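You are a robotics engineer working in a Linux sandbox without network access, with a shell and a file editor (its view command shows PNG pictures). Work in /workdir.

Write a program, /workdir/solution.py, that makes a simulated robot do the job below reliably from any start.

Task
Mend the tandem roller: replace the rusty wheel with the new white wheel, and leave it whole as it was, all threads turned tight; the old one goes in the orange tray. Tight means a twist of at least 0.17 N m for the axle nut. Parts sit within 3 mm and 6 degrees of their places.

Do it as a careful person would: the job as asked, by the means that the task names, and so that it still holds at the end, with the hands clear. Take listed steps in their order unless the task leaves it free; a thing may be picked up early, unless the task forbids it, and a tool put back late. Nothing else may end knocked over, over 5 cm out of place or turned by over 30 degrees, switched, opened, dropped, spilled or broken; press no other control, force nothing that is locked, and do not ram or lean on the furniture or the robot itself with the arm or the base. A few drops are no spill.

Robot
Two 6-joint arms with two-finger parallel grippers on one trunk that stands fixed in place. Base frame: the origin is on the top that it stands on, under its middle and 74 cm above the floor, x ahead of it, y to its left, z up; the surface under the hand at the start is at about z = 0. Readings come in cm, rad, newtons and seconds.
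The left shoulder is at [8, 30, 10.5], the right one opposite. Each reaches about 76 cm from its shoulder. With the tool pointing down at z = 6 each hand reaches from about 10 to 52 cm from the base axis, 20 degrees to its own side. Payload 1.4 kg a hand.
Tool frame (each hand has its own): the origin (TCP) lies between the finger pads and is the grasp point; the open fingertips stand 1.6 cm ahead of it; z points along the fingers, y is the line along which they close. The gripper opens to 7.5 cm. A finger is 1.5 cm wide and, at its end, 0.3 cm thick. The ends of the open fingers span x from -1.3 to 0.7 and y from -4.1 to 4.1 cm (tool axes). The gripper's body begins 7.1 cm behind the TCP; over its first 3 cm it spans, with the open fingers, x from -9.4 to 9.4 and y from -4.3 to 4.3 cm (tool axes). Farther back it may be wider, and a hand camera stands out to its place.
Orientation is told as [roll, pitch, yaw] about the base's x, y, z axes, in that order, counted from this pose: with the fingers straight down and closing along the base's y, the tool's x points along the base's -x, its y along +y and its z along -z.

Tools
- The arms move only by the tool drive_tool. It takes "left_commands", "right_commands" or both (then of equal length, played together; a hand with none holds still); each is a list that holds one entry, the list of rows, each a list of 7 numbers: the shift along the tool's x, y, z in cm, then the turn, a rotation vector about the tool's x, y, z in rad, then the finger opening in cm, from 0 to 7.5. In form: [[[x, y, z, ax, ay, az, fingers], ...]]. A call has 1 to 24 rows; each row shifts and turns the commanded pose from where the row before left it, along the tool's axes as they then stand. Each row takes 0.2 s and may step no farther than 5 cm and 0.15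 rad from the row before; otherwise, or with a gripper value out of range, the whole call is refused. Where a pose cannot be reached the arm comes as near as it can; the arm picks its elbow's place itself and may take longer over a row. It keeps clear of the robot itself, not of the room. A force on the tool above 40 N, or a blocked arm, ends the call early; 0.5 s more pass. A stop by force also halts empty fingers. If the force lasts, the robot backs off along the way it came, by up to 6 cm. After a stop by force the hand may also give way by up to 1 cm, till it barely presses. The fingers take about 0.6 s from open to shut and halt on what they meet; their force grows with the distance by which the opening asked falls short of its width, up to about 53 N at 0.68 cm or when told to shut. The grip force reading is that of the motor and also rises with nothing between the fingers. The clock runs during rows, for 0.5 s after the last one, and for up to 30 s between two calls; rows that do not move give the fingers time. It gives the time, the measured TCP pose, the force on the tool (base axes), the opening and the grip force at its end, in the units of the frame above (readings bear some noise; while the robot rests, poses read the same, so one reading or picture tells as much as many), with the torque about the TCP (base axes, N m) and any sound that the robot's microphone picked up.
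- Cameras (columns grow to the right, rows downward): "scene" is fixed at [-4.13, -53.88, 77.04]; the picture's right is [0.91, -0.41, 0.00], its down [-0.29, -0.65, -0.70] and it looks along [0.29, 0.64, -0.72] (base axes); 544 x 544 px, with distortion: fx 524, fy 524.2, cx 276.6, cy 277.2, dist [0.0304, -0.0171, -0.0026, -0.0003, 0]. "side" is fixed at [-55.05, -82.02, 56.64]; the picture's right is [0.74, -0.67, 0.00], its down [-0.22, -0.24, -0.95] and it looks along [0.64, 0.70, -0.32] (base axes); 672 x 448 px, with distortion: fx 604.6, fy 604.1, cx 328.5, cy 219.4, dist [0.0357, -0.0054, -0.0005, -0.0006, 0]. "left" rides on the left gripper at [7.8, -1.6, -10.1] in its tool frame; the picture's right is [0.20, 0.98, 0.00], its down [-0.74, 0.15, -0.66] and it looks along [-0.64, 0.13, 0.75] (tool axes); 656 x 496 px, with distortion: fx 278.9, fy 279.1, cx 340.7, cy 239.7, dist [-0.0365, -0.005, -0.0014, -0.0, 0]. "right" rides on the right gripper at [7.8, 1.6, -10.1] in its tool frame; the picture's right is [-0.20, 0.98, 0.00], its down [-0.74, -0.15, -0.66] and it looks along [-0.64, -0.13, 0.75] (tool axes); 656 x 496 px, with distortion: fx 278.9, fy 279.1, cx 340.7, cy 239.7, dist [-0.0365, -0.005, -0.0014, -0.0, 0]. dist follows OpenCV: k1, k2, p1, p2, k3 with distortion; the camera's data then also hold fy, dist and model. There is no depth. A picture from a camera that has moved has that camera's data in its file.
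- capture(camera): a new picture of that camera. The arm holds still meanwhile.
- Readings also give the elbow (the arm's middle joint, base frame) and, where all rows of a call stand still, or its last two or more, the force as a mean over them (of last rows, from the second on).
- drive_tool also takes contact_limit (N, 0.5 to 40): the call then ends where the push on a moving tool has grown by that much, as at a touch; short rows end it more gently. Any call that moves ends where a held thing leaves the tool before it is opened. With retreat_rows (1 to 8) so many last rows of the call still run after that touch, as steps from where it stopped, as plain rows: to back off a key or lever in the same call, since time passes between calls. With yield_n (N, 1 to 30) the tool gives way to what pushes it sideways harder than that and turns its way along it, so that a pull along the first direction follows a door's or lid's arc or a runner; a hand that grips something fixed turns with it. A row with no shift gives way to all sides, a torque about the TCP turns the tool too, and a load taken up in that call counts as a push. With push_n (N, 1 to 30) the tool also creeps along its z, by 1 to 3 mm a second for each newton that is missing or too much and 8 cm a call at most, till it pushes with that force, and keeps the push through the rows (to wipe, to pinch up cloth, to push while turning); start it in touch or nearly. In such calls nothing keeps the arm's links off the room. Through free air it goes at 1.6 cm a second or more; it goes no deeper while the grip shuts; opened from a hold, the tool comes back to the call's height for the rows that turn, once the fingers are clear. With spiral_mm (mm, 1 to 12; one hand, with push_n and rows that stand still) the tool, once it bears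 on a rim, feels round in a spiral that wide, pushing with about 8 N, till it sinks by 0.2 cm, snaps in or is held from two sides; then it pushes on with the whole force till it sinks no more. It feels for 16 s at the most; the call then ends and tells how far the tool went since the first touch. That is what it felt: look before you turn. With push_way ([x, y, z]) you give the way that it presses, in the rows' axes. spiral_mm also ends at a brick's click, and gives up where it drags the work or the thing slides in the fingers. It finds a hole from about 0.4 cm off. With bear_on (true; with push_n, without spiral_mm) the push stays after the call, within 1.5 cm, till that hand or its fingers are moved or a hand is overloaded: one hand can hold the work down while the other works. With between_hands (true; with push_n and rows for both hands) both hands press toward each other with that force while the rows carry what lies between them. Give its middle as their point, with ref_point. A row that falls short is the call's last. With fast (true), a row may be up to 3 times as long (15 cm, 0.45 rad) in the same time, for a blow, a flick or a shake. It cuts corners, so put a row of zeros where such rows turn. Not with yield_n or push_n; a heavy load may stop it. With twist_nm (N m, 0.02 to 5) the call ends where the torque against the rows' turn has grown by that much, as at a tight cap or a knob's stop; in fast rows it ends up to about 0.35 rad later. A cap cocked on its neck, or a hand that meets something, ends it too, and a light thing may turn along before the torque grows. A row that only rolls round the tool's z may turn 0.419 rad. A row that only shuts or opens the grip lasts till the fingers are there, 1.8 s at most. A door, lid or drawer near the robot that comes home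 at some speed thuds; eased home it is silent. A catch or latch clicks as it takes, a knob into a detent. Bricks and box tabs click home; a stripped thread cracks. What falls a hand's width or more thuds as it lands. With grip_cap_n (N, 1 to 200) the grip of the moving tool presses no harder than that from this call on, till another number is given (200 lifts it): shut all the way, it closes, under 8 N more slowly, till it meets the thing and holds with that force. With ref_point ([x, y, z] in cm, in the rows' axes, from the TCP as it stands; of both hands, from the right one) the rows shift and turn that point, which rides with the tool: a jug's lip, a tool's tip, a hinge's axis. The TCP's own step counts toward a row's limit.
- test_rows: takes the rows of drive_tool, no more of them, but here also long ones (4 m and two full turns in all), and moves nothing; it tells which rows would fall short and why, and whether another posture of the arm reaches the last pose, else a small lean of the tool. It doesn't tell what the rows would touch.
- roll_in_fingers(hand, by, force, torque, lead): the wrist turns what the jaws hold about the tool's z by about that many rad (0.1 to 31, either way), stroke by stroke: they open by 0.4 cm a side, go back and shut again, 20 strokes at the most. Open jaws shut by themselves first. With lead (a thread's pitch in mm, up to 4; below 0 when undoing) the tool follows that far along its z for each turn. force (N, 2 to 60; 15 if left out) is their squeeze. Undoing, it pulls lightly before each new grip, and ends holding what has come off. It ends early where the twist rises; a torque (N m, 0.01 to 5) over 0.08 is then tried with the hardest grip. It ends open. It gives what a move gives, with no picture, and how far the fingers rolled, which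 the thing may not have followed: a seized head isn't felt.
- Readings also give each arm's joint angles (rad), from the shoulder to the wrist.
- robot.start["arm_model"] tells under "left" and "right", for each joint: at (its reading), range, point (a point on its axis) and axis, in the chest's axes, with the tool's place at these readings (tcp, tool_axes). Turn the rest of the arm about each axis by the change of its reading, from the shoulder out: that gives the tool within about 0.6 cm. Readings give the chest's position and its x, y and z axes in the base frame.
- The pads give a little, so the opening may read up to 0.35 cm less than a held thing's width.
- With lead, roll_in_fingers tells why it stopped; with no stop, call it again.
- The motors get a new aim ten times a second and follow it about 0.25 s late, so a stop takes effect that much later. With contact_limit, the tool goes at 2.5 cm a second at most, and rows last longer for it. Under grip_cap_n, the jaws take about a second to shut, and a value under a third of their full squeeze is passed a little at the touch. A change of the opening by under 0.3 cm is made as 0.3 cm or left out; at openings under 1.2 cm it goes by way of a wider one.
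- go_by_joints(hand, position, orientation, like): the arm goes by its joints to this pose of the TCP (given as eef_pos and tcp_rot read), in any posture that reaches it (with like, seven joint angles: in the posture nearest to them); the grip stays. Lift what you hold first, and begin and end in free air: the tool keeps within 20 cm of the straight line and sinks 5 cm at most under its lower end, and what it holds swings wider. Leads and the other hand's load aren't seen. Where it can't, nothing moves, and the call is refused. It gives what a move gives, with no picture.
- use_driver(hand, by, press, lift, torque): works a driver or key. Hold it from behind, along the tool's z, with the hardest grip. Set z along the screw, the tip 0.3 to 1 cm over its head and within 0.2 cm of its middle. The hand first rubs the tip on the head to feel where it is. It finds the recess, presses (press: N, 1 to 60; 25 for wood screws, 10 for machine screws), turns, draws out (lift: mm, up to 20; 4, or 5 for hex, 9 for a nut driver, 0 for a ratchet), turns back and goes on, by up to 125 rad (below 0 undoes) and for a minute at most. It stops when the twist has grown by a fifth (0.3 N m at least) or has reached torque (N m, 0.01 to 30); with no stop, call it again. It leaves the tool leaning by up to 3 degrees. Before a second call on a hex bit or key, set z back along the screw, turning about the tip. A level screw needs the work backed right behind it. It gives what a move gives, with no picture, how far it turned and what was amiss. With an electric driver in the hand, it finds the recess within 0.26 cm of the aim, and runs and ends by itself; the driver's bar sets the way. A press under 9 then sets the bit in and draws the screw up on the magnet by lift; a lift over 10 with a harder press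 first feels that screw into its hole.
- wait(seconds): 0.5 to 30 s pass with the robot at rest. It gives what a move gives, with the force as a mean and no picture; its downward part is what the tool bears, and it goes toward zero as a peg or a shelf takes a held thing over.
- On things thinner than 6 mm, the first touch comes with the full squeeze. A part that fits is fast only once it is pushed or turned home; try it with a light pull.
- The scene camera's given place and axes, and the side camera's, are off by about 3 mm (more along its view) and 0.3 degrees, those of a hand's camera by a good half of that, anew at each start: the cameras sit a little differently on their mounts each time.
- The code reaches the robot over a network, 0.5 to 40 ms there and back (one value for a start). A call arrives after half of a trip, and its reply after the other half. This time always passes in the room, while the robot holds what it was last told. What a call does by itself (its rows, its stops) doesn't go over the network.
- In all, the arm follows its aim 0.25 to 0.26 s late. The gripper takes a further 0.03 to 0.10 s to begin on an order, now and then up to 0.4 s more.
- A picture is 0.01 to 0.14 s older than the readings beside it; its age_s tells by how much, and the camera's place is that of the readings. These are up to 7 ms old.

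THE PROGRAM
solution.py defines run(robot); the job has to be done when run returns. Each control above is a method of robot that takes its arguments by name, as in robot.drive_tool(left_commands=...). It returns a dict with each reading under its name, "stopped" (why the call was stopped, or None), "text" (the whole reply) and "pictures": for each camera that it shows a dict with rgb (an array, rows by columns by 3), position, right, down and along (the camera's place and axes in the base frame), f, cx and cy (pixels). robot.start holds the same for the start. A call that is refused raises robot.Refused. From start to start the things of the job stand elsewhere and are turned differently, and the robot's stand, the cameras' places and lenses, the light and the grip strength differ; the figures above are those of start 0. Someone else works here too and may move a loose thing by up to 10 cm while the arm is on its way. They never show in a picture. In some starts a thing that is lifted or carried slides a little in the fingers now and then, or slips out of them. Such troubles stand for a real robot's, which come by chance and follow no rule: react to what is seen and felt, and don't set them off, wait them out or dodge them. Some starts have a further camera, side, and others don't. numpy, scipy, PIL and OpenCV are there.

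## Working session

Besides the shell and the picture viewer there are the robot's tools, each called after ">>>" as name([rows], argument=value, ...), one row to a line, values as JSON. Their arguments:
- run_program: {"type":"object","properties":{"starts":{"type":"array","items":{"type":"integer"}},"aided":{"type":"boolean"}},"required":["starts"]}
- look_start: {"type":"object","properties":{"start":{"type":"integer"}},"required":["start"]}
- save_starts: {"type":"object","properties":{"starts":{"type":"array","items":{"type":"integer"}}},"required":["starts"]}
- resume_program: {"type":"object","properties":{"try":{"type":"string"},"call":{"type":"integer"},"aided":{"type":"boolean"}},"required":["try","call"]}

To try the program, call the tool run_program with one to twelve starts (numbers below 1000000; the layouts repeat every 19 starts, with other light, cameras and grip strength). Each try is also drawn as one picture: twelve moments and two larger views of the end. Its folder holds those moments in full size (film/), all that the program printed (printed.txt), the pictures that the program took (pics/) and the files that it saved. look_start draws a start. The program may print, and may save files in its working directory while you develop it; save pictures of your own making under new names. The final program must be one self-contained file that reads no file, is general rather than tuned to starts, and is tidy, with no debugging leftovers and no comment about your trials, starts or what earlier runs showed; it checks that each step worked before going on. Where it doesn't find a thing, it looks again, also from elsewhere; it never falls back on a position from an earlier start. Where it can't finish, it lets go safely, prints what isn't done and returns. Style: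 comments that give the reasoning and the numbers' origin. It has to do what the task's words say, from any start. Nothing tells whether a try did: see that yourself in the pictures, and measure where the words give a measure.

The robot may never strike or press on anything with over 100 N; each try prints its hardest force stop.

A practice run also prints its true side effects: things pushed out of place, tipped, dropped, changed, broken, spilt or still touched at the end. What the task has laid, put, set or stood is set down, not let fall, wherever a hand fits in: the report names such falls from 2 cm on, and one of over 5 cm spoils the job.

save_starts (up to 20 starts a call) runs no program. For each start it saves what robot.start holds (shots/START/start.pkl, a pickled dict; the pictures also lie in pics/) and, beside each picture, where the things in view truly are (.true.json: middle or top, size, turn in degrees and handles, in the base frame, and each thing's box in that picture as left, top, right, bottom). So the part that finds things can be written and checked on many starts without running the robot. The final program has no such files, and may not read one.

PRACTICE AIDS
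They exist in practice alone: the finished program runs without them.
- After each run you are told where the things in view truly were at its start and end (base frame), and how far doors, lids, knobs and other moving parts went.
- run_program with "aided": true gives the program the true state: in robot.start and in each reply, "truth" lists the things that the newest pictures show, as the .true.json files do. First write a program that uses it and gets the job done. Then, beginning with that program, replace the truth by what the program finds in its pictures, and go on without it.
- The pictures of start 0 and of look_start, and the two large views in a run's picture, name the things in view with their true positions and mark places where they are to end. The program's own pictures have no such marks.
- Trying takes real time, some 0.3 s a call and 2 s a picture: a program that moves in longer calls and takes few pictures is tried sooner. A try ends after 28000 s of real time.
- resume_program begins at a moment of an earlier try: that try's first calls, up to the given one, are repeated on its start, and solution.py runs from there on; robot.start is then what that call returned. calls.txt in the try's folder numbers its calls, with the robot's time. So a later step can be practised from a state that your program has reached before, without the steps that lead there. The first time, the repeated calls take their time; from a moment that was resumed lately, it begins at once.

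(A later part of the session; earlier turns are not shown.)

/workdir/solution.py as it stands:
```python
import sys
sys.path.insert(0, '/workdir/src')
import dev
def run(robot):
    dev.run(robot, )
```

```bash
cd /workdir; wc -l src/p/*.py; cat build.sh; cat src/p/1_geometry.py src/p/2_vision.py
```

```text
   99 src/p/1_geometry.py
  306 src/p/2_vision.py
  126 src/p/3_things.py
  302 src/p/4_arm.py
  771 src/p/5_job.py
 1604 total
cd /workdir; cat src/p/[1-5]_*.py > src/sol.py
cat > solution.py <<EOT
import sys
sys.path.insert(0, '/workdir/src')
import dev
def run(robot):
    dev.run(robot, $1)
EOT
"""Mend a tandem roller: swap its rusty wheel for the spare white one.

The thumb nuts come off and go on the table, then the side plate; the rusty wheel goes in the tray,
the spare on its stud; plate and nuts go back, and the nuts are tightened.

The motors' readings are degrees off, while the parts fit within a millimetre or two. So the roller,
which is bolted down, serves as a gauge: each picture from a hand that shows it corrects that arm's
model, and a held part is measured in the same picture. Lengths are in cm, angles in rad.
"""
from contextlib import suppress

import cv2
import numpy as np
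from scipy.spatial.transform import Rotation

X, Y, Z = np.eye(3)


class Trouble(Exception):
    """A step did not work out."""


# ---------------------------------------------------------------------------------------- geometry

def turn(vector):
    """Rotation matrix of a rotation vector."""
    return cv2.Rodrigues(np.asarray(vector, float))[0]


def turn_vector(matrix):
    return Rotation.from_matrix(matrix).as_rotvec()


def unit(v):
    return v / np.maximum(np.linalg.norm(v, axis=-1, keepdims=True), 1e-12)


def wrap(angle):
    return (angle + np.pi) % (2 * np.pi) - np.pi


class Pose:
    """A rigid frame: position p and axes R (columns). Calling it takes points out of the frame."""

    def __init__(self, p=(0, 0, 0), R=np.eye(3)):
        self.p, self.R = np.array(p, float), np.array(R, float)

    def __mul__(self, other):
        return Pose(self.p + self.R @ other.p, self.R @ other.R)

    def __call__(self, points):
        return np.asarray(points, float) @ self.R.T + self.p

    @property
    def inv(self):
        return Pose(-self.R.T @ self.p, self.R.T)

    @property
    def yaw(self):
        """Heading of the y axis, which stays level both in a lying part and in a pitched hand."""
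        return np.arctan2(-self.R[0, 1], self.R[1, 1])

    @property
    def tilt(self):
        return np.arccos(min(1.0, abs(self.R[2, 2])))

    def moved(self, shift=(0, 0, 0), spin=(0, 0, 0)):
        """Shifted, and turned about its own origin, both in the outer axes."""
        return Pose(self.p + shift, turn(spin) @ self.R)

    def gap(self, other):
        """The shift and spin that lead from this pose to the other."""
        return np.r_[other.p - self.p, turn_vector(other.R @ self.R.T)]

    def apart(self, other):
        """Distance as seen from above."""
        return np.hypot(*(other.p - self.p)[:2])


def level(p, yaw=0.0):
    return Pose(p, turn(Z * yaw))


class Solid:
    """An upright prism: a rectangle round (x, y), grown by a radius, up to a height."""

    def __init__(self, x=0.0, y=0.0, half=(0, 0), radius=0.0, top=0.0):
        self.middle, self.half, self.radius, self.top = np.array([x, y]), np.array(half), radius, top

    def distance(self, points):
        """Level distance from the wall, below 0 inside."""
        d = np.abs(points[..., :2] - self.middle) - self.half
        return np.linalg.norm(np.maximum(d, 0), axis=-1) + np.minimum(d.max(-1), 0) - self.radius


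def grid(xs, ys, z=0.0):
    return np.stack(np.broadcast_arrays(xs[:, None], ys[None, :], z), -1)


# ------------------------------------------------------------------------------------------ seeing

STEP = 0.25  # cell of the plan view: about one pixel of the fixed cameras
TABLE = grid(np.arange(0, 58, STEP), np.arange(-44, 48, STEP))  # what either hand can reach

# How the colour changes across an edge, going outward, as weights of red, green and blue.
LIGHTER = np.ones(3) / 3
BLUER = np.array([-0.5, 0.0, 0.5])
GREYER = np.array([-0.4, 0.0, 0.6])  # zero on the tan table, lit or shaded; below zero on brass and orange
REDDER = np.array([1.0, 0.0, 0.0])  # both rust and white stand out from black in red
ANYHOW = np.zeros(3)  # shiny steel may be lighter or darker than what is next to it


class View:
    """A picture with its camera. free marks the pixels that show the room, not the hand itself."""

    def __init__(self, picture):
        self.rgb = cv2.GaussianBlur(picture["rgb"].astype(np.float32), (0, 0), 0.6)  # against grain
        u, _, vt = np.linalg.svd(np.array([picture[k] for k in ("right", "down", "along")]).T)
        self.pose = Pose(picture["position"], u @ vt)
        self.f = np.array([picture["f"], picture.get("fy", picture["f"])])
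        self.c = np.array([picture["cx"], picture["cy"]]) - 0.5  # OpenCV counts from a pixel's middle
        self.dist = np.array(picture.get("dist", np.zeros(5)), float)
        self.whole = np.pad(np.ones(np.array(self.rgb.shape[:2]) - 6, np.uint8), 3)
        self.free = self.whole.copy()
        self.table = None  # the bare table's colour in this camera

    def pixels(self, points):
        """Pixels of points in the camera's frame. The clips keep the lens polynomial from folding back."""
        depth = np.maximum(points[..., 2], 1e-3)
        x, y = np.clip(points[..., 0] / depth, -2, 2), np.clip(points[..., 1] / depth, -2, 2)
        k1, k2, p1, p2, k3 = self.dist[:5]
        r = x * x + y * y
        s = np.minimum(r, 3.0)
        g = 1 + s * (k1 + s * (k2 + s * k3))
        return self.c + self.f * np.stack([x * g + 2 * p1 * x * y + p2 * (r + 2 * x * x),
                                           y * g + 2 * p2 * x * y + p1 * (r + 2 * y * y)], -1)

    def project(self, points):
        return self.pixels(self.pose.inv(points))

    @staticmethod
    def sample(image, uv):
        flat = uv.reshape(len(uv), -1, 2).astype(np.float32)
        out = cv2.remap(image, flat, None, cv2.INTER_LINEAR, borderMode=cv2.BORDER_CONSTANT)
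        return out.reshape(uv.shape[:-1] + image.shape[2:])

    def sees(self, uv):
        return self.sample(self.free, uv) > 0

    def blank(self, points, rim=7):
        """Leaves out the pixels covered by the hull of points in the camera's frame."""
        hull = cv2.convexHull(self.pixels(points).round().astype(np.int32))
        cv2.fillConvexPoly(self.free, hull, 0)
        cv2.polylines(self.free, [hull], True, 0, rim)

    def table_colour(self):
        """The usual colour of what looks tan on the table; casts make its blue 0.6 to 0.85 of its red."""
        uv = self.project(TABLE[::2, ::2])
        rgb = self.sample(self.rgb, uv)[self.sees(uv)]
        tan = rgb[(rgb[:, 2] > 0.55 * rgb[:, 0]) & (rgb[:, 2] < 0.87 * rgb[:, 0]) & (rgb[:, 0] > 60)]
        return np.median(tan if len(tan) else self.rgb.reshape(-1, 3), 0)

    def colours(self, points):
        """What is seen at points, as a mask for each colour, and which points are seen at all.

        Colours are log ratios to the table's, which cancels the light and the camera's cast. Each limit
        lies about midway between the table and the stuff: white and steel are 0.2 bluer, the base 0.9
        darker, the clamps 1.0 bluer, brass and orange 0.4 to 1.0 less blue, orange and rust 0.35 less green.
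        """
        uv = self.project(points)
        ratio = np.log((self.sample(self.rgb, uv) + 3) / (self.table + 3))
        light, blue, green = ratio.mean(-1), ratio[..., 2] - ratio[..., 0], ratio[..., 1] - ratio[..., 0]
        return {"dark": (light < -0.5) & (blue > 0.0),
                "grey": (light > -0.55) & (blue > 0.09) & (blue < 0.55),  # steel, or white in the shade
                "white": (light > -0.15) & (blue > 0.08) & (blue < 0.55),
                "blue": blue > 0.55,
                "brass": (blue < -0.22) & (green > 0.33 * blue),
                "orange": (blue < -0.55) & (green < -0.27),
                "rust": (blue > -0.7) & (green < -0.17) & (light < -0.25),
                "table": (np.abs(blue + 0.02) < 0.13) & (np.abs(green) < 0.1) & (light > -0.9)}, self.sees(uv)


def sightings(view, thing, height):
    """Where the thing may stand on a surface of that height: poses, the likeliest first.

    The picture is redrawn from above. The thing's marks (a colour that is, or is not, in a band along some
    walls) are matched at each place and heading, and their shares multiplied, which asks for all of them.
    A thing that has been lost may lie anyhow, so then a patch of its colour will do.
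    """
    masks, seen = view.colours(TABLE + Z * (height + thing.face))
    marks = [(thing.colour, *thing.marks[0][1:])] if thing.lost else thing.marks
    around = ("table", True) if height == 0 and not thing.lost else (marks[0][0], False)
    marks = marks + [(*around, thing.solids[:1], 0.8, 0.8 + thing.yard)]
    matches = [np.where(seen, masks[colour] == wanted, 0.45).astype(np.float32)  # what is hidden is in doubt
               for colour, wanted, *_ in marks]
    cells = int((thing.extent + thing.yard + 1) / STEP)
    reach = np.arange(-cells, cells + 1) * STEP
    best, heading = np.zeros(seen.shape), np.zeros(seen.shape)
    for yaw in [0.0] if thing.round else np.arange(-np.pi / 2, np.pi / 2, np.pi / 36):
        local, score = level((0, 0, 0), yaw).inv(grid(reach, reach)), 1.0
        for match, (_, _, solids, near, far) in zip(matches, marks):
            distance = np.min([solid.distance(local) for solid in solids], 0)
            band = ((distance > near) & (distance < far)).astype(np.float32)
            score = score * cv2.filter2D(match, -1, band / band.sum())
        heading, best = np.where(score > best, yaw, heading), np.maximum(score, best)
    poses = []
    while best.max() > thing.least and len(poses) < 5:
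        cell = np.unravel_index(best.argmax(), best.shape)
        poses.append(level(TABLE[cell] + Z * height, heading[cell]))
        poses[-1].score = best.max()
        best[np.linalg.norm(TABLE - TABLE[cell], axis=-1) < thing.extent + 1] = 0
    return poses


def likeness(view, thing, pose):
    """How much of what is seen of the thing's face has its colour, if it lies at pose."""
    _, _, solids, near, far = thing.marks[0]
    reach = np.arange(-thing.extent, thing.extent, STEP)
    squarely = unit(pose.inv(view.pose.p))[2]  # seen from the side, its middle plane stands in for its face
    points = grid(reach, reach, thing.middle[2] + squarely * (thing.face - thing.middle[2]))
    distance = solids[0].distance(points)
    masks, seen = view.colours(pose(points))
    seen &= (distance > near) & (distance < far)
    return (masks[thing.colour] & seen).sum() / max(seen.sum(), 10)


def edges(points, tangents, outwards, change):
    """Edge samples as rows of 12: place, tangent, outward way, change of colour."""
    return np.hstack([np.broadcast_to(a, np.shape(points)) for a in (points, tangents, outwards, change)])


def line(a, b, outward, change, step=0.4):
    a, b = np.array(a, float), np.array(b, float)
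    n = max(1, round(np.linalg.norm(b - a) / step))
    return edges(a + np.outer((np.arange(n) + 0.5) / n, b - a), unit(b - a), outward, change)


def circle(centre, radius, change, count):
    angles = np.arange(count) * 2 * np.pi / count
    out = np.c_[np.cos(angles), np.sin(angles), 0 * angles]
    return edges(np.array(centre) + radius * out, np.cross(Z, out), out, change)


def box_outline(low, high, eye, change, step=0.4, corner=0.2):
    """A box's silhouette: the foot of the walls that face the eye, the top of the others."""
    rows = []
    for axis in (0, 1):
        for side, wall in ((-1, low[axis]), (1, high[axis])):
            a, b = np.array(low) + corner, np.array(high) - corner
            a[axis] = b[axis] = wall
            a[2] = b[2] = low[2] if (eye[axis] - wall) * side > 0 else high[2]
            rows.append(line(a, b, side * np.eye(3)[axis], change, step))
    return np.vstack(rows)


def facing(rows, eye):
    return ((eye - rows[:, :3]) * rows[:, 6:9]).sum(1) > 0


def broadside(rows, eye):
    """The rows that do not run along their line of sight, where a picture shows no length."""
    return rows[np.abs((rows[:, 3:6] * unit(eye - rows[:, :3])).sum(1)) < 0.8]


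def cylinder_outline(radius, low, high, eye, change, count):
    """An upright cylinder's silhouette: part of each rim, and the two flanks."""
    rows = []
    for z, way in ((low, -1), (high, 1)):
        rim = circle((0, 0, z), radius, change, count)
        rows.append(rim[facing(rim, eye) != ((eye[2] - z) * way > 0)] + np.eye(12)[8] * way)
        out = turn(Z * way * np.arccos(radius / max(np.hypot(*eye[:2]), radius))) @ unit(eye * (1, 1, 0))
        rows.append(line(radius * out + low * Z, radius * out + high * Z, out, change, 0.2))
    return broadside(np.vstack(rows), eye)


def off_cylinder(rows, eye, radius, low, high):
    """The rows that are seen neither through nor against the cylinder."""
    points = rows[:, None, :3] + np.linspace(-2, 2, 40)[:, None] * unit(eye - rows[:, :3])[:, None]
    x, y, z = np.moveaxis(points, -1, 0)
    return rows[~((np.hypot(x, y) < radius) & (z > low) & (z < high)).any(1)]


def unhidden(rows, eye, boxes):
    """The rows whose line of sight passes through none of the boxes."""
    points, keep = rows[:, :3], np.ones(len(rows), bool)
    way = eye - points + 1e-9
    for low, high in boxes:
        a, b = (np.array(low) - points) / way, (np.array(high) - points) / way
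        enter, leave = np.minimum(a, b).max(1), np.maximum(a, b).min(1)
        keep &= (enter > leave) | (leave < 0)
    return rows[keep]


def lay(view, rows, pose):
    """Pixels and outward normals of edge samples; pose is the thing's in the camera's frame."""
    uv, ahead, outside = (view.pixels(pose(rows[:, :3] + 0.01 * d)) for d in (0, rows[:, 3:6], rows[:, 6:9]))
    normal = unit(ahead - uv)[:, ::-1] * (1, -1)
    return uv, normal * np.where(((outside - uv) * normal).sum(1) < 0, -1, 1)[:, None]


def seek(view, uv, normal, change, reach):
    """Looks up to reach pixels along each normal for the steepest fitting edge, near ones preferred."""
    steps = np.arange(-reach - 1, reach + 1.1, 0.5)
    across = np.array([-1.2, 0, 1.2])[:, None] * (normal[:, ::-1] * (1, -1))[:, None, None]
    probes = uv[:, None, None] + steps[:, None, None] * normal[:, None, None] + across
    profile = view.sample(view.rgb, probes).mean(2)
    rise = profile[:, 2:] - profile[:, :-2]
    slope = np.where(change.any(1)[:, None], (rise * change[:, None]).sum(2), np.abs(rise).mean(2))
    slope[~view.sees(probes[:, 1:-1, 1])] = 0
    a, b, c, steps = slope[:, :-2], slope[:, 1:-1], slope[:, 2:], steps[2:-2]
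    merit = np.where((b >= a) & (b >= c), b, 0) / (1 + (steps / reach) ** 2)
    i, k = np.arange(len(uv)), merit.argmax(1)
    a, b, c = a[i, k], b[i, k], c[i, k]
    offset = steps[k] + 0.25 * (a - c) / np.minimum(a - 2 * b + c, -1e-6)  # a parabola's peak
    return offset, (merit[i, k] > 0) & (b > 2.0)  # 2 grey levels a pixel is above the grain


class Fit:
    """Lays an outline onto a picture's edges, coarse to fine, by robust least squares.

    place(x) gives the thing's pose in the camera's frame, spread how far each x may be from 0. The result
    is x, with the count and share of the outline's visible samples that lie on an edge; evidence is that count
    less the count of the others.
    """

    def __init__(self, view, outline, place, spread, reaches, start=None):
        prior = np.array(spread, float) ** -2
        x = np.zeros(len(prior)) if start is None else np.array(start, float)
        for reach in reaches:
            rows = outline(place(x).inv.p)
            uv, normal = lay(view, rows, place(x))
            seen = view.sees(uv) if len(rows) else np.zeros(0, bool)
            self.count, self.share, self.evidence = 0, 0.0, 0
            if seen.sum() < 6:
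                break
            rows, uv, normal = rows[seen], uv[seen], normal[seen]
            offset, found = seek(view, uv, normal, rows[:, 9:], reach)
            goal = uv + offset[:, None] * normal

            def miss(values):
                return ((view.pixels(place(values)(rows[:, :3])) - goal) * normal).sum(1)

            slope = np.stack([miss(x + 1e-4 * d) - miss(x) for d in np.eye(len(x))], 1) / 1e-4
            for scale in reach * np.array([0.5, 0.3, 0.2, 0.2]):
                r = miss(x)
                weight = found / (1 + (r / scale) ** 2) ** 2 / (2 * scale) ** 2
                x = x - np.linalg.solve(slope.T @ (weight[:, None] * slope) + np.diag(prior),
                                        slope.T @ (weight * r) + prior * x)
            # The outlines are true to about 0.05 cm, which counts in close pictures.
            good = found & (np.abs(miss(x)) < max(0.7, 0.055 * view.f[0] / np.linalg.norm(place(x).p)))
            self.count, self.share, self.evidence = good.sum(), good.mean(), good.sum() - (~good).sum()
            self.dbg = (goal, miss(x), found, rows, normal)
        self.x = x


def best_of(fits):
    return max(filter(None, fits), key=lambda fit: fit.evidence, default=None)


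def fit_thing(view, thing, guess, spread, axes=np.eye(3), reaches=(10, 6, 4, 3, 2, 2)):
    """Fits the thing near the guess; spread holds three shifts and three spins in the given axes."""
    def pose(x):
        return guess.moved(axes @ x[:3], axes @ x[3:])

    camera = view.pose.inv
    fit = Fit(view, thing.outline, lambda x: camera * pose(x), spread, reaches)
    fit.pose = pose(fit.x)
    return fit


def tumbles(view, thing, guess):
    """Poses in which the thing, leaning, on edge or on its head, would cover the pixels that it does at guess."""
    middle = guess(thing.middle)
    sight = (view.pose.p - middle) / (view.pose.p - middle)[2]
    return [Pose(middle + sight * rise, turn(turn(Z * heading) @ X * tilt) @ guess.R) * Pose(-thing.middle)
            for tilt, rise in thing.tumbles for heading in np.arange(12 if tilt < 3 else 1) * np.pi / 6]


def fit_camera(view, roller, lost):
    """The camera's true pose from the roller's outline. A lost camera may be 6 degrees and 2 cm off."""
    def place(x):
        return view.pose.moved(x[:3], x[3:]).inv * roller.pose

    starts = [np.zeros(6)]
    if lost:
        # 45 pixels are 9 degrees. Try shifts and rolls of the whole outline, and start from the best.
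        rows = roller.outline(place(starts[0]).inv.p)
        soft = cv2.GaussianBlur(view.rgb, (0, 0), 2.0)
        shifts = grid(*[np.arange(-45, 46, 3.0)] * 2)[..., :2].reshape(-1, 2)
        ranked = []
        for roll in np.radians([-6, -3, 0, 3, 6]):
            uv, normal = lay(view, rows, place(np.r_[0, 0, 0, view.pose.R[:, 2] * roll]))
            at = uv[:, None] + shifts
            step = view.sample(soft, at + 3 * normal[:, None]) - view.sample(soft, at - 3 * normal[:, None])
            score = (np.clip((step * rows[:, None, 9:]).sum(2), -20, 20) * view.sees(at)).sum(0)
            du, dv = shifts[score.argmax()] / view.f
            ranked.append((score.max(), np.r_[0, 0, 0, view.pose.R @ (dv, -du, roll)]))
        starts += [x for _, x in sorted(ranked, key=lambda pair: -pair[0])[:3]]
    spread = [1.5] * 3 + [0.08] * 3 if lost else [0.25] * 3 + [0.012] * 3
    fit = max((Fit(view, roller.outline, place, spread, (12, 8, 5, 3, 2, 2), x) for x in starts),
              key=lambda fit: fit.count)
    fit.pose = view.pose.moved(fit.x[:3], fit.x[3:])
    return fit
```

```bash
cd /workdir; cat src/p/3_things.py
```

```text
# -------------------------------------------------------------------------------------- the things
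# All sizes are the parts' own, measured in close pictures. A thing's origin lies in its underside.

STUD_Y = 3.6  # the studs stand at y = -3.6 and 3.6 in the roller's frame
STUD_TOP = 4.55
WHEEL_SEAT, PLATE_SEAT, NUT_SEAT = 1.6, 3.3, 3.6  # heights of the mounted parts' undersides
THREAD_START = 4.2  # a loose nut sinks to here over the stud's plain tip
LEAD = 0.1  # M6


class Thing:
    pose = None
    lost = False  # it has fallen or gone, so pose is only a guess
    middle, tumbles = np.zeros(3), []  # the ways in which it may lie after a fall: (tilt, rise of its middle)
    round = False
    yard = 0.8  # width of the band round it that must look like its ground
    least = 0.35  # the score from which a sighting is worth a closer look


class Stand(Thing):
    """The robot's own trunk and the feet of its arms."""
    name, pose = "stand", Pose()
    solids = [Solid(radius=6.5, top=9), Solid(radius=4.5, top=99)] + [
        solid for y in (-30, 30) for solid in (Solid(5, y, (3.5, 10), top=0.6), Solid(6, y, radius=4.5, top=14))]


class Roller(Thing):
    """The fixed part: black base, back plate with spacers and studs, blue clamps."""
    name, face, extent, least = "roller", 1.5, 13.5, 0.1
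    base = Solid(0.5, 0, (5, 12.5), top=1.3)
    clamps = [Solid(0.7, y, (0.9, 1.5), top=2.4) for y in (-10.7, 10.7)]
    solids = [base, Solid(0.7, 0, (2.1, 10.2), top=1.5)] + clamps + [
        solid for side in (-1, 1) for solid in (Solid(0.7, side * 7.8, (2.1, 0.7), top=PLATE_SEAT),
                                                Solid(0, side * STUD_Y, radius=0.3, top=STUD_TOP))]
    flips = [Pose(), level((1.2, 0, 0), np.pi)]  # turned round, its outline comes to lie nearly on itself
    marks = [("dark", True, [base], -1.6, -0.2), ("blue", True, clamps, -9, 0)]

    def outline(self, eye):
        """Only edges that stay the same while the roller is taken apart."""
        clamps = [(np.array([-0.2, y - 1.49, 1.7]), np.array([1.58, y + 1.49, 1.95])) for y in (-10.72, 10.72)]
        mounted = [((-1.6, -8.7, 1.6), (3.0, 8.7, 3.7)), ((2.3, -1.8, 3.0), (3.0, 1.8, 5.0)),
                   ((-2.5, -6.1, 1.6), (2.5, 6.1, 3.3)), ((-1.3, -4.9, 3.6), (1.3, 4.9, 5.0))]
        back = box_outline((-1.39, -10.19, 1.4), (2.77, 10.19, 1.5), eye, -LIGHTER, 0.25)
        grey = np.vstack([box_outline((-4.5, -12.49, 0.1), (5.43, 12.49, 1.13), eye, LIGHTER, 0.5),
                          back[np.abs(back[:, 1]) > 8.7]])
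        grey = unhidden(grey, eye, [(low - (0.2, 0.2, 0.5), high + (0.2, 0.2, 0.1)) for low, high in clamps])
        return unhidden(np.vstack([grey] + [box_outline(*clamp, eye, -BLUER, 0.3) for clamp in clamps]), eye, mounted)

    def seat(self, side, height):
        return self.pose * Pose((0, side * STUD_Y, height))


class Tray(Thing):
    name, colour, face, extent, yard, floor = "orange tray", "orange", 1.5, 9.6, 3.0, 0.4
    solids = [Solid(half=(7.5, 6), top=floor)] + [
        solid for side in (-1, 1) for solid in (Solid(side * 7.25, 0, (0.25, 6), top=3),
                                                Solid(0, side * 5.75, (7.5, 0.25), top=3))]
    marks = [(colour, True, solids[:1], -3, -0.3)]

    def outline(self, eye):
        return box_outline((-7.5, -6.0, 0.0), (7.5, 6.0, 3.0), eye, GREYER, 0.5, 1.0)

    def seat(self):
        return level((*self.pose.p[:2], self.floor))

    def holds(self, pose):
        return self.pose is not None and self.solids[0].distance(self.pose.inv(pose.p)) < -2 and pose.p[2] < 1


class Nut(Thing):
    """width is what the fingers close on, tips where their ends go, play how far they open beyond it."""
    name, colour, face, extent, round = "axle nut", "brass", 1.0, 1.2, True
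    width, tips, play = 2.4, (0, 0, 0.3), 1.4
    pitch = 0.0  # of the hand that turns it
    solids = [Solid(radius=1.2, top=1.3)]
    marks = [(colour, True, solids, -9, -0.2)]
    middle, tumbles = Z * 0.85, [(0.45, 0.2), (np.pi / 2, 0.35), (np.pi, -0.4)]
    hull = np.vstack([circle((0, 0, z), radius, ANYHOW, 12)[:, :3] for z, radius in ((0, 0.7), (0.39, 1.2), (1.3, 1.2))])

    def outline(self, eye):
        """The knurl, midway between its crests and roots, stands on a narrow collar 0.4 cm high."""
        knurl, collar = (1.157, 0.39, 1.3), (0.7, 0.0, 0.39)
        hole = circle((0, 0, 1.3 * (eye[2] > 0)), 0.325, ANYHOW, 16)
        return np.vstack([off_cylinder(cylinder_outline(*knurl, eye, GREYER, 40), eye, *collar),
                          off_cylinder(cylinder_outline(*collar, eye, GREYER, 24), eye, 1.3, 0.35, 1.4),
                          hole[:16 * (abs(unit(eye)[2]) > 0.45)]])


class Wheel(Thing):
    face, extent, round = 1.6, 2.4, True
    width, tips, play = 4.8, (0, 0, 0.2), 1.5
    solids = [Solid(radius=2.4, top=1.6)]
    middle, tumbles = Z * 0.8, [(0.3, 0.6), (0.7, 1.2), (np.pi / 2, 1.6)]
    hull = np.vstack([circle((0, 0, z), radius, ANYHOW, 16)[:, :3] for z, radius in ((0, 1.2), (0, 2.4), (1.6, 2.4))])

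    def __init__(self, colour):
        self.name, self.colour = {"white": ("new white wheel", "grey"), "rust": ("rusty wheel", "rust")}[colour]
        self.marks = [(colour, True, self.solids, -1.1, -0.3), (colour, False, self.solids, -9, -1.45)]

    def outline(self, eye):
        """The face toward the eye, with its rim and the bearing's black seal; from the side, the other rim too."""
        near = 1.6 * (eye[2] > 0.8)
        squarely = abs(unit(eye)[2])
        rim, other = (circle((0, 0, z), 2.39, ANYHOW, 48) for z in (near, 1.6 - near))
        seal = np.vstack([circle((0, 0, near), 1.04, REDDER, 24), circle((0, 0, near), 0.76, -REDDER, 16)])
        return broadside(np.vstack([rim, other[facing(other, eye) & (squarely < 0.5)], seal[:40 * (squarely > 0.3)]]), eye)


class Plate(Thing):
    """The side plate, held by its upright tab. Its origin is midway between its holes."""
    name, colour, face, extent = "side plate", "grey", 0.3, 9.0
    width, tips, play = 0.38, (2.61, 0, 0.5), 1.8
    solids = [Solid(0.7, 0, (2.1, 8.5), top=0.3), Solid(2.61, 0, (0.19, 1.7), top=1.6)]
    marks = [(colour, True, solids[:1], -9, -0.3)]
    middle, tumbles = X * 0.7, [(0.15, 0.5), (0.4, 0.8)]
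    hull = grid(np.linspace(-1.4, 2.8, 4), np.linspace(-8.5, 8.5, 13)).reshape(-1, 3)

    def outline(self, eye):
        above = eye * Z + (0.7, 0, 0)  # from here only upper edges are seen
        face = np.vstack([box_outline((-1.4, -8.5, 0.3), (2.8, 8.5, 0.3), above, ANYHOW, 0.35, 0.5)]
                         + [circle((0, y, 0.3), 0.37, ANYHOW, 14) for y in (-STUD_Y, STUD_Y)])
        tab = (2.42, -1.7, 1.6), (2.8, 1.7, 1.6)
        return np.vstack([unhidden(face, eye, [((2.35, -1.8, 0.0), (2.9, 1.8, 1.7))]),
                          box_outline(*tab, above, ANYHOW, 0.3, 0.05)])
```

```bash
cd /workdir; cat src/p/4_arm.py
```

```text
# ---------------------------------------------------------------------------------------- the arms

DOWN = np.diag([-1.0, 1.0, -1.0])  # the tool's axes at roll, pitch and yaw 0
TIPS = 1.6  # the fingertips ahead of the TCP
# Friction holds each joint still until its aim is this far off (rad); measured as the lag of slow moves.
STICK = np.array([6.0, 18.0, 17.0, 9.5, 9.0, 10.0]) / 1000
# Points on one finger, a wedge with a flat front and a sloping back; y counts from its inner face.
FINGER = np.array([(0.56, 0, 1.6), (0.56, 0.35, 1.6), (-0.6, 0, 1.6), (-0.6, 0.35, 1.6), (-1.2, 0.45, 0.9),
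                   (-1.9, 0.5, 0.1), (-2.6, 0.6, -0.7), (-3.4, 0.8, -1.6), (-4.2, 1.0, -2.5), (0.56, 0.55, 0.3),
                   (0.56, 0.8, -1.3), (0.56, 2.5, -6.2), (0.56, 2.5, -8), (0.56, 0.3, -8), (-4.6, 0.2, -6),
                   (-4.6, 2.5, -6)])
BODY = grid(np.array([-9.4, 0, 9.4]), np.array([-4.3, 0, 4.3]), -7.1).reshape(-1, 3)


def pointing_down(yaw, pitch=0.0):
    return turn(Z * yaw) @ turn(Y * pitch) @ DOWN


def fingers(width):
    return [(FINGER + Y * width / 2) * (1, side, 1) for side in (-1, 1)]


def finger_outline(width):
    """The dark fingers' edges as the hand's own camera sees them."""
    rows = []
    for side in (-1, 1):
        def at(x, y, z):
            return x, side * (width / 2 + y), z
        rows += [line(at(0.56, 0.342, 1.2), at(0.563, 0.713, -0.9), side * Y, LIGHTER, 0.2),
                 line(at(0.59, 0.985, -1.8), at(0.597, 2.232, -4.8), side * Y, LIGHTER, 0.25),
                 line(at(-0.86, -0.011, 1.2), at(-4.178, 0.168, -2.5), -side * Y, LIGHTER, 0.35),
                 line(at(0.56, 0.08, 1.474), at(0.56, 0.2, 1.474), Z, LIGHTER, 0.04)]
    return np.vstack(rows)


class Arm:
    """Moves a hand to true poses.

    q are the motors' angles and aim the angles that they are told; the rows sent are the steps between
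    the tool poses of successive aims. The true pose is that of q plus each joint's offset.
    """

    def __init__(self, robot, side):
        self.robot, self.side = robot, side
        model, chest = robot.start["arm_model"][side], np.array(robot.start["chest position"])
        self.used = [i for i, axis in enumerate(model["axis"]) if np.any(axis)]
        self.rest, self.limits, self.pivots, axes = (np.array(model[key])[self.used]
                                                     for key in ("at", "range", "point", "axis"))
        self.pivots, self.axes = self.pivots + chest, unit(axes)
        u, _, vt = np.linalg.svd(np.array(model["tool_axes"]).T)
        self.tool = Pose(np.array(model["tcp"]) + chest, u @ vt)
        self.offsets, self.shift, self.trim, self.fixes = np.zeros(6), np.zeros(3), np.zeros(6), []
        self.mount, self.table = None, None  # the camera's pose in the hand, and how it sees the table
        self.part, self.held = None, None  # what the hand holds, and its pose in the hand
        self.opening = self.told = 7.5
        self.goal, self.mishaps = None, []  # where it was last sent, and the like for moves that ended badly
        self.read(robot.start)
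        self.aim = self.q
        self.lag = np.array([-STICK, STICK])  # how far short of its aim each joint rests after going down, up
        self.home = self.pose

    # The model.

    def chain(self, q):
        """The tool's pose at these angles, its Jacobian, and where the joints are."""
        link, pivots, axes = Pose(), [], []
        for pivot, axis, angle in zip(self.pivots, self.axes, q - self.rest):
            pivots.append(link(pivot))
            axes.append(link.R @ axis)
            R = turn(axis * angle)
            link = link * Pose(pivot - R @ pivot, R)
        tool = link * self.tool
        return tool, np.vstack([np.cross(axes, tool.p - pivots).T, np.transpose(axes)]), pivots

    def solve(self, goal, q):
        for _ in range(25):
            tool, jacobian, _ = self.chain(q)
            gap = tool.gap(goal)
            if np.abs(gap).max() < 2e-4:
                return q
            step = np.linalg.lstsq(jacobian, gap, rcond=None)[0]
            q = q + step * min(1.0, 0.5 / np.abs(step).max())
        return None

    def bearing(self, point):
        return np.arctan2(*(point - self.pivots[0])[1::-1])

    def joints_for(self, goal):
        """The motors' angles, elbow up, that truly put the tool at goal, or None."""
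        bearing = self.bearing(goal.p)
        seed = np.array([bearing * self.axes[0, 2], 0.5, 1.4, 1.25, 1.57,
                         wrap(goal.yaw - bearing) * np.sign(self.axes[5, 2])])
        q = self.solve(goal.moved(-self.trim[:3], -self.trim[3:]), seed)
        return None if q is None else q - self.offsets

    def spare(self, q):
        return -1.0 if q is None else min((q - self.limits[:, 0]).min(), (self.limits[:, 1] - q).min())

    def room(self, goal):
        """How far the joint nearest to its end would be from it at goal; below 0 if out of reach.

        The hand, 19 cm long, must also keep off its own arm's foot, the trunk and the other arm; there 30 cm
        count as one rad.
        """
        x, y, _ = goal([0 * Z, -12 * Z]).T  # the TCP and the wrist
        foot = self.pivots[0]
        gaps = np.hypot(x - foot[0], y - foot[1]) - 14, np.hypot(x, y) - 10, x - 5, 15 + y * np.sign(foot[1])
        return min(self.spare(self.joints_for(goal)), np.min(gaps) / 30)

    def posture(self, goal):
        """Like joints_for, but where the wrist cannot bend far enough the hand leans outward."""
        outward = turn(Z * self.bearing(goal.p)) @ -Y
        for least in (0.02, -0.05):  # the second round lets an arm that stands at a joint's end get away
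            for lean in np.arange(0, 0.7, 0.03):
                q = self.joints_for(goal.moved(spin=lean * outward))
                if self.spare(q) > least:
                    return q
        raise Trouble(f"the {self.side} hand cannot reach {goal.p.round()}")

    def read(self, reply):
        self.reply = reply
        self.read_pose = Pose(reply[self.side + "_eef_pos"],
                              Rotation.from_euler("xyz", reply[self.side + "_tcp_rot"]).as_matrix() @ DOWN)
        angles = np.array(reply[self.side + "_joint angles"])[self.used]
        q = self.solve(self.read_pose, angles)  # the pose is given with more digits than the angles
        self.q = angles if q is None else q
        self.width = reply[self.side + "_gripper_width"]
        self.torque = reply[self.side + "_wrist_torque"][2]

    @property
    def pose(self):
        return self.chain(self.q + self.offsets)[0].moved(self.trim[:3], self.trim[3:])

    def fix(self, true_pose):
        """Takes in a pose seen by the camera.

        The offsets (some 0.03 rad) and the roller's misplacement by the fixed camera (some 0.6 cm) are
        fitted to the last sightings; trim is the rest, mostly backlash, so that the newest holds exactly.
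        """
        self.fixes = self.fixes[-24:] + [(self.q, true_pose)]
        weight = 1 / np.array([0.12] * 3 + [0.005] * 3)
        prior = 1 / np.array([0.03] * 6 + [0.6, 0.6, 0.1])
        for _ in range(2):
            rows, gaps = [np.diag(prior)], [-prior * np.r_[self.offsets, self.shift]]
            for q, seen in self.fixes:
                tool, jacobian, _ = self.chain(q + self.offsets)
                rows.append(weight[:, None] * np.hstack([jacobian, np.eye(6, 3)]))
                gaps.append(weight * tool.moved(self.shift).gap(seen))
            step = np.linalg.lstsq(np.vstack(rows), np.concatenate(gaps), rcond=None)[0]
            self.offsets, self.shift = self.offsets + step[:6], self.shift + step[6:]
        self.trim = self.chain(self.q + self.offsets)[0].gap(true_pose)

    # Moving.

    def send(self, aims, free=True, **options):
        """Sets the fingers to self.opening, then plays the aims. Gives the reason of a stop, or None.

        Each free move tells the lag of the joints that slid, which changes with posture and load.
        """
        steps = [(np.clip(aim, self.limits[:, 0] + 0.01, self.limits[:, 1] - 0.01), self.opening) for aim in aims]
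        if self.opening > self.told < self.width - 0.15:  # no more push before letting go, or the hand jumps
            steps = [(self.q, self.told), (self.q, self.opening)] + steps
        elif self.opening != self.told or not steps:
            steps = [(self.aim, self.opening)] + steps
        rows, tool, before = [], self.chain(self.aim)[0], self.q
        for aim, opening in steps:
            step, tool = tool.inv * self.chain(aim)[0], self.chain(aim)[0]
            rows.append([round(float(value), 9) for value in (*step.p, *turn_vector(step.R), opening)])
        try:
            self.read(self.robot.drive_tool(**{self.side + "_commands": [rows]}, fast=True, **options))
        except self.robot.Refused as refusal:
            raise Trouble(f"a move of the {self.side} hand was refused: {refusal}") from None
        self.aim, self.told = steps[-1]
        stop, short = self.reply["stopped"], "out of reach" in self.reply["text"]
        if stop or short:
            self.anchor()
        elif free:
            for lag, way in zip(self.lag, (-1, 1)):
                share = (self.aim - self.q) / (way * STICK)
                slid = ((self.q - before) * way > 0.004) & (share > 0.3) & (share < 1.8)
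                lag += 0.4 * slid * (self.aim - self.q - lag)
        if short:
            raise Trouble(f"a move of the {self.side} hand fell short")
        return stop

    def anchor(self):
        """After a call that was cut short the aim is unknown; a move by the joints to where the arm is sets it."""
        position, orientation, like = (self.reply[self.side + key] for key in ("_eef_pos", "_tcp_rot", "_joint angles"))
        self.aim = self.q
        with suppress(self.robot.Refused):
            self.read(self.robot.go_by_joints(hand=self.side, position=position, orientation=orientation, like=like))

    def aims_along(self, poses):
        """Aims through the poses, each joint led by its friction in the way that it goes."""
        path = [self.q]
        for q in map(self.posture, poses):  # extra steps keep the rows short where the posture changes much
            path += list(np.linspace(path[-1], q, int(np.abs(q - path[-1]).max() / 0.33) + 2)[1:])
        aims, lead = [], np.clip(self.aim - self.q, *self.lag)
        for a, b in zip(path, path[1:]):
            lead = np.clip(lead + 6 * (b - a), *self.lag)
            aims.append(b + lead)
        return aims + aims[-1:]  # a last row at rest lets the arm catch up

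    def between(self, here, goal, step):
        """Poses on the straight line, turning the way round that the last joint allows."""
        change = self.posture(goal) - self.posture(here)
        swing = change[5] * np.sign(self.axes[5, 2]) + change[0] * self.axes[0, 2]
        lean = turn_vector(goal.R @ (turn(Z * swing) @ here.R).T)
        # 0.1 rad a row leaves room for the lead within the limit of 0.15.
        n = int(max(np.linalg.norm(goal.p - here.p) / step, (abs(swing) + np.linalg.norm(lean)) / 0.1)) + 1
        return [Pose(here.p + s * (goal.p - here.p), turn(s * lean) @ turn(s * swing * Z) @ here.R)
                for s in np.arange(1, n + 1) / n]

    def follow(self, poses, free=True):
        aims = self.aims_along(poses)
        for i in range(0, len(aims), 22):  # a call takes 24 rows, and the fingers may need two
            stop = self.send(aims[i:i + 22], free and i + 22 >= len(aims))
            if stop:
                raise Trouble(f"the {self.side} hand {stop}")

    def travel(self, goal, step=1.0, free=True):
        self.follow(self.between(self.pose, goal, step), free)

    def settle(self, goal, point=(0, 0, TIPS), within=(0.07, 0.12, 0.015, 0.03), tries=10):
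        """Nudges the joints until that point of the hand is within (sideways, height, lean, twist) of goal.

        A joint that breaks loose jumps by about a fifth of STICK, so each nudge moves as few as will do
        and leaves the others resting well inside their friction. Gives the miss in units of within.
        """
        allowed = np.array(within)[[0, 0, 1, 2, 2, 3]]
        boost = np.zeros(6)
        for attempt in range(tries + 1):
            here = self.pose
            gap = (here * Pose(point)).gap(goal * Pose(point)) / allowed
            miss = max(np.hypot(*gap[:2]), abs(gap[2]), np.hypot(*gap[3:5]), abs(gap[5]))
            if miss < 1 or attempt == tries or np.abs(gap * allowed / (1.5, 1.5, 1.5, 0.3, 0.3, 0.6)).max() > 1:
                return miss  # the last: too far off for a nudge
            jacobian = self.chain(self.q + self.offsets)[1]
            jacobian[:3] += np.cross(jacobian[3:].T, here.R @ point).T
            jacobian = jacobian / allowed[:, None]
            scatter = ((jacobian * STICK * 0.2) ** 2).sum(0) + 0.02
            choices = []
            for choice in range(1, 64):
                some, move = (choice >> np.arange(6)) & 1 > 0, np.zeros(6)
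                move[some] = np.linalg.lstsq(jacobian[:, some], gap, rcond=None)[0]
                choices.append((((jacobian @ move - gap) ** 2).sum() + scatter[some].sum(), move))
            move = min(choices, key=lambda pair: pair[0])[1]
            way, before = np.sign(move), self.q
            boost *= way * boost > 0
            resting = np.clip(self.aim - self.q, *(0.6 * self.lag))
            moving = move + 0.9 * np.where(way < 0, *self.lag) + boost
            if self.send([self.q + np.where(way == 0, resting, moving)]):
                return np.inf
            stuck = (self.q - before) * way < np.minimum(0.0015, 0.5 * np.abs(move))
            boost = np.where(stuck, boost + way * 0.12 * STICK, 0)

    def roll(self, start, centre, by, rise=0.0, pull=0.0, free=False, **options):
        """Swings the hand from the pose start round the upright through centre, rising as it goes.

        pull lifts the aim by so much more at the end. Gives the reason of a stop, or None.
        """
        n = int(abs(by) / 0.25) + 1  # a whole stroke then fits in one call
        poses = [Pose(centre + Z * s * rise, turn(Z * s * by)) * start.moved(-centre) for s in np.arange(1, n + 1) / n]
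        aims = self.aims_along(poses + [poses[-1].moved(Z * pull)] * 2 * bool(pull))
        for k in range(n - 1):  # the wrist's motors trail the others' by about a third of a row
            aims[k] = aims[k] + (aims[k + 1] - aims[k]) * (0, 0, 0, 0.3, 0.3, 0.3)
        return self.send(aims, free, **options)

    def grips(self, part):
        """The pads give by up to 0.35 cm, but by little on the thin tab."""
        return max(part.width - 0.4, part.width / 2) < self.width < part.width + 0.2

    def jaws(self, opening):
        self.opening = opening
        self.send([], free=False)

    # Looking.

    def links(self):
        """The arm as sets of points whose hulls hold it: links 7 cm thick, and the hand."""
        cube = np.vstack([grid(*[np.array([-3.5, 3.5])] * 2, z).reshape(-1, 3) for z in (-3.5, 3.5)])
        joints = self.chain(self.q + self.offsets)[2] + [self.pose(-9 * Z)]
        return [np.vstack([a + cube, b + cube]) for a, b in zip(joints, joints[1:])] + [
            self.pose(points) for points in (*fingers(self.width), np.vstack([BODY, BODY - 6 * Z]))]

    def capture(self):
        view = View(self.robot.capture(camera=self.side)["pictures"][self.side])
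        if self.mount is None:
            # The camera sits some millimetres off its given place; the fingers in its picture tell how.
            given = self.read_pose.inv * view.pose
            fit = Fit(view, lambda eye: finger_outline(self.width), lambda x: given.moved(x).inv,
                      [0.3] * 3, (10, 6, 4, 3, 2))
            self.mount = given.moved(fit.x) if fit.share > 0.5 else given
            self.cal = (fit.x, fit.share)
        view.pose = self.pose * self.mount
        for finger in fingers(self.width):
            view.blank(self.mount.inv(finger))
        view.free[int(view.pixels(self.mount.inv((0, 0, -5.0)))[1]):] = 0  # the gripper's body
        view.table = view.table_colour() if self.table is None else self.table
        return view
```

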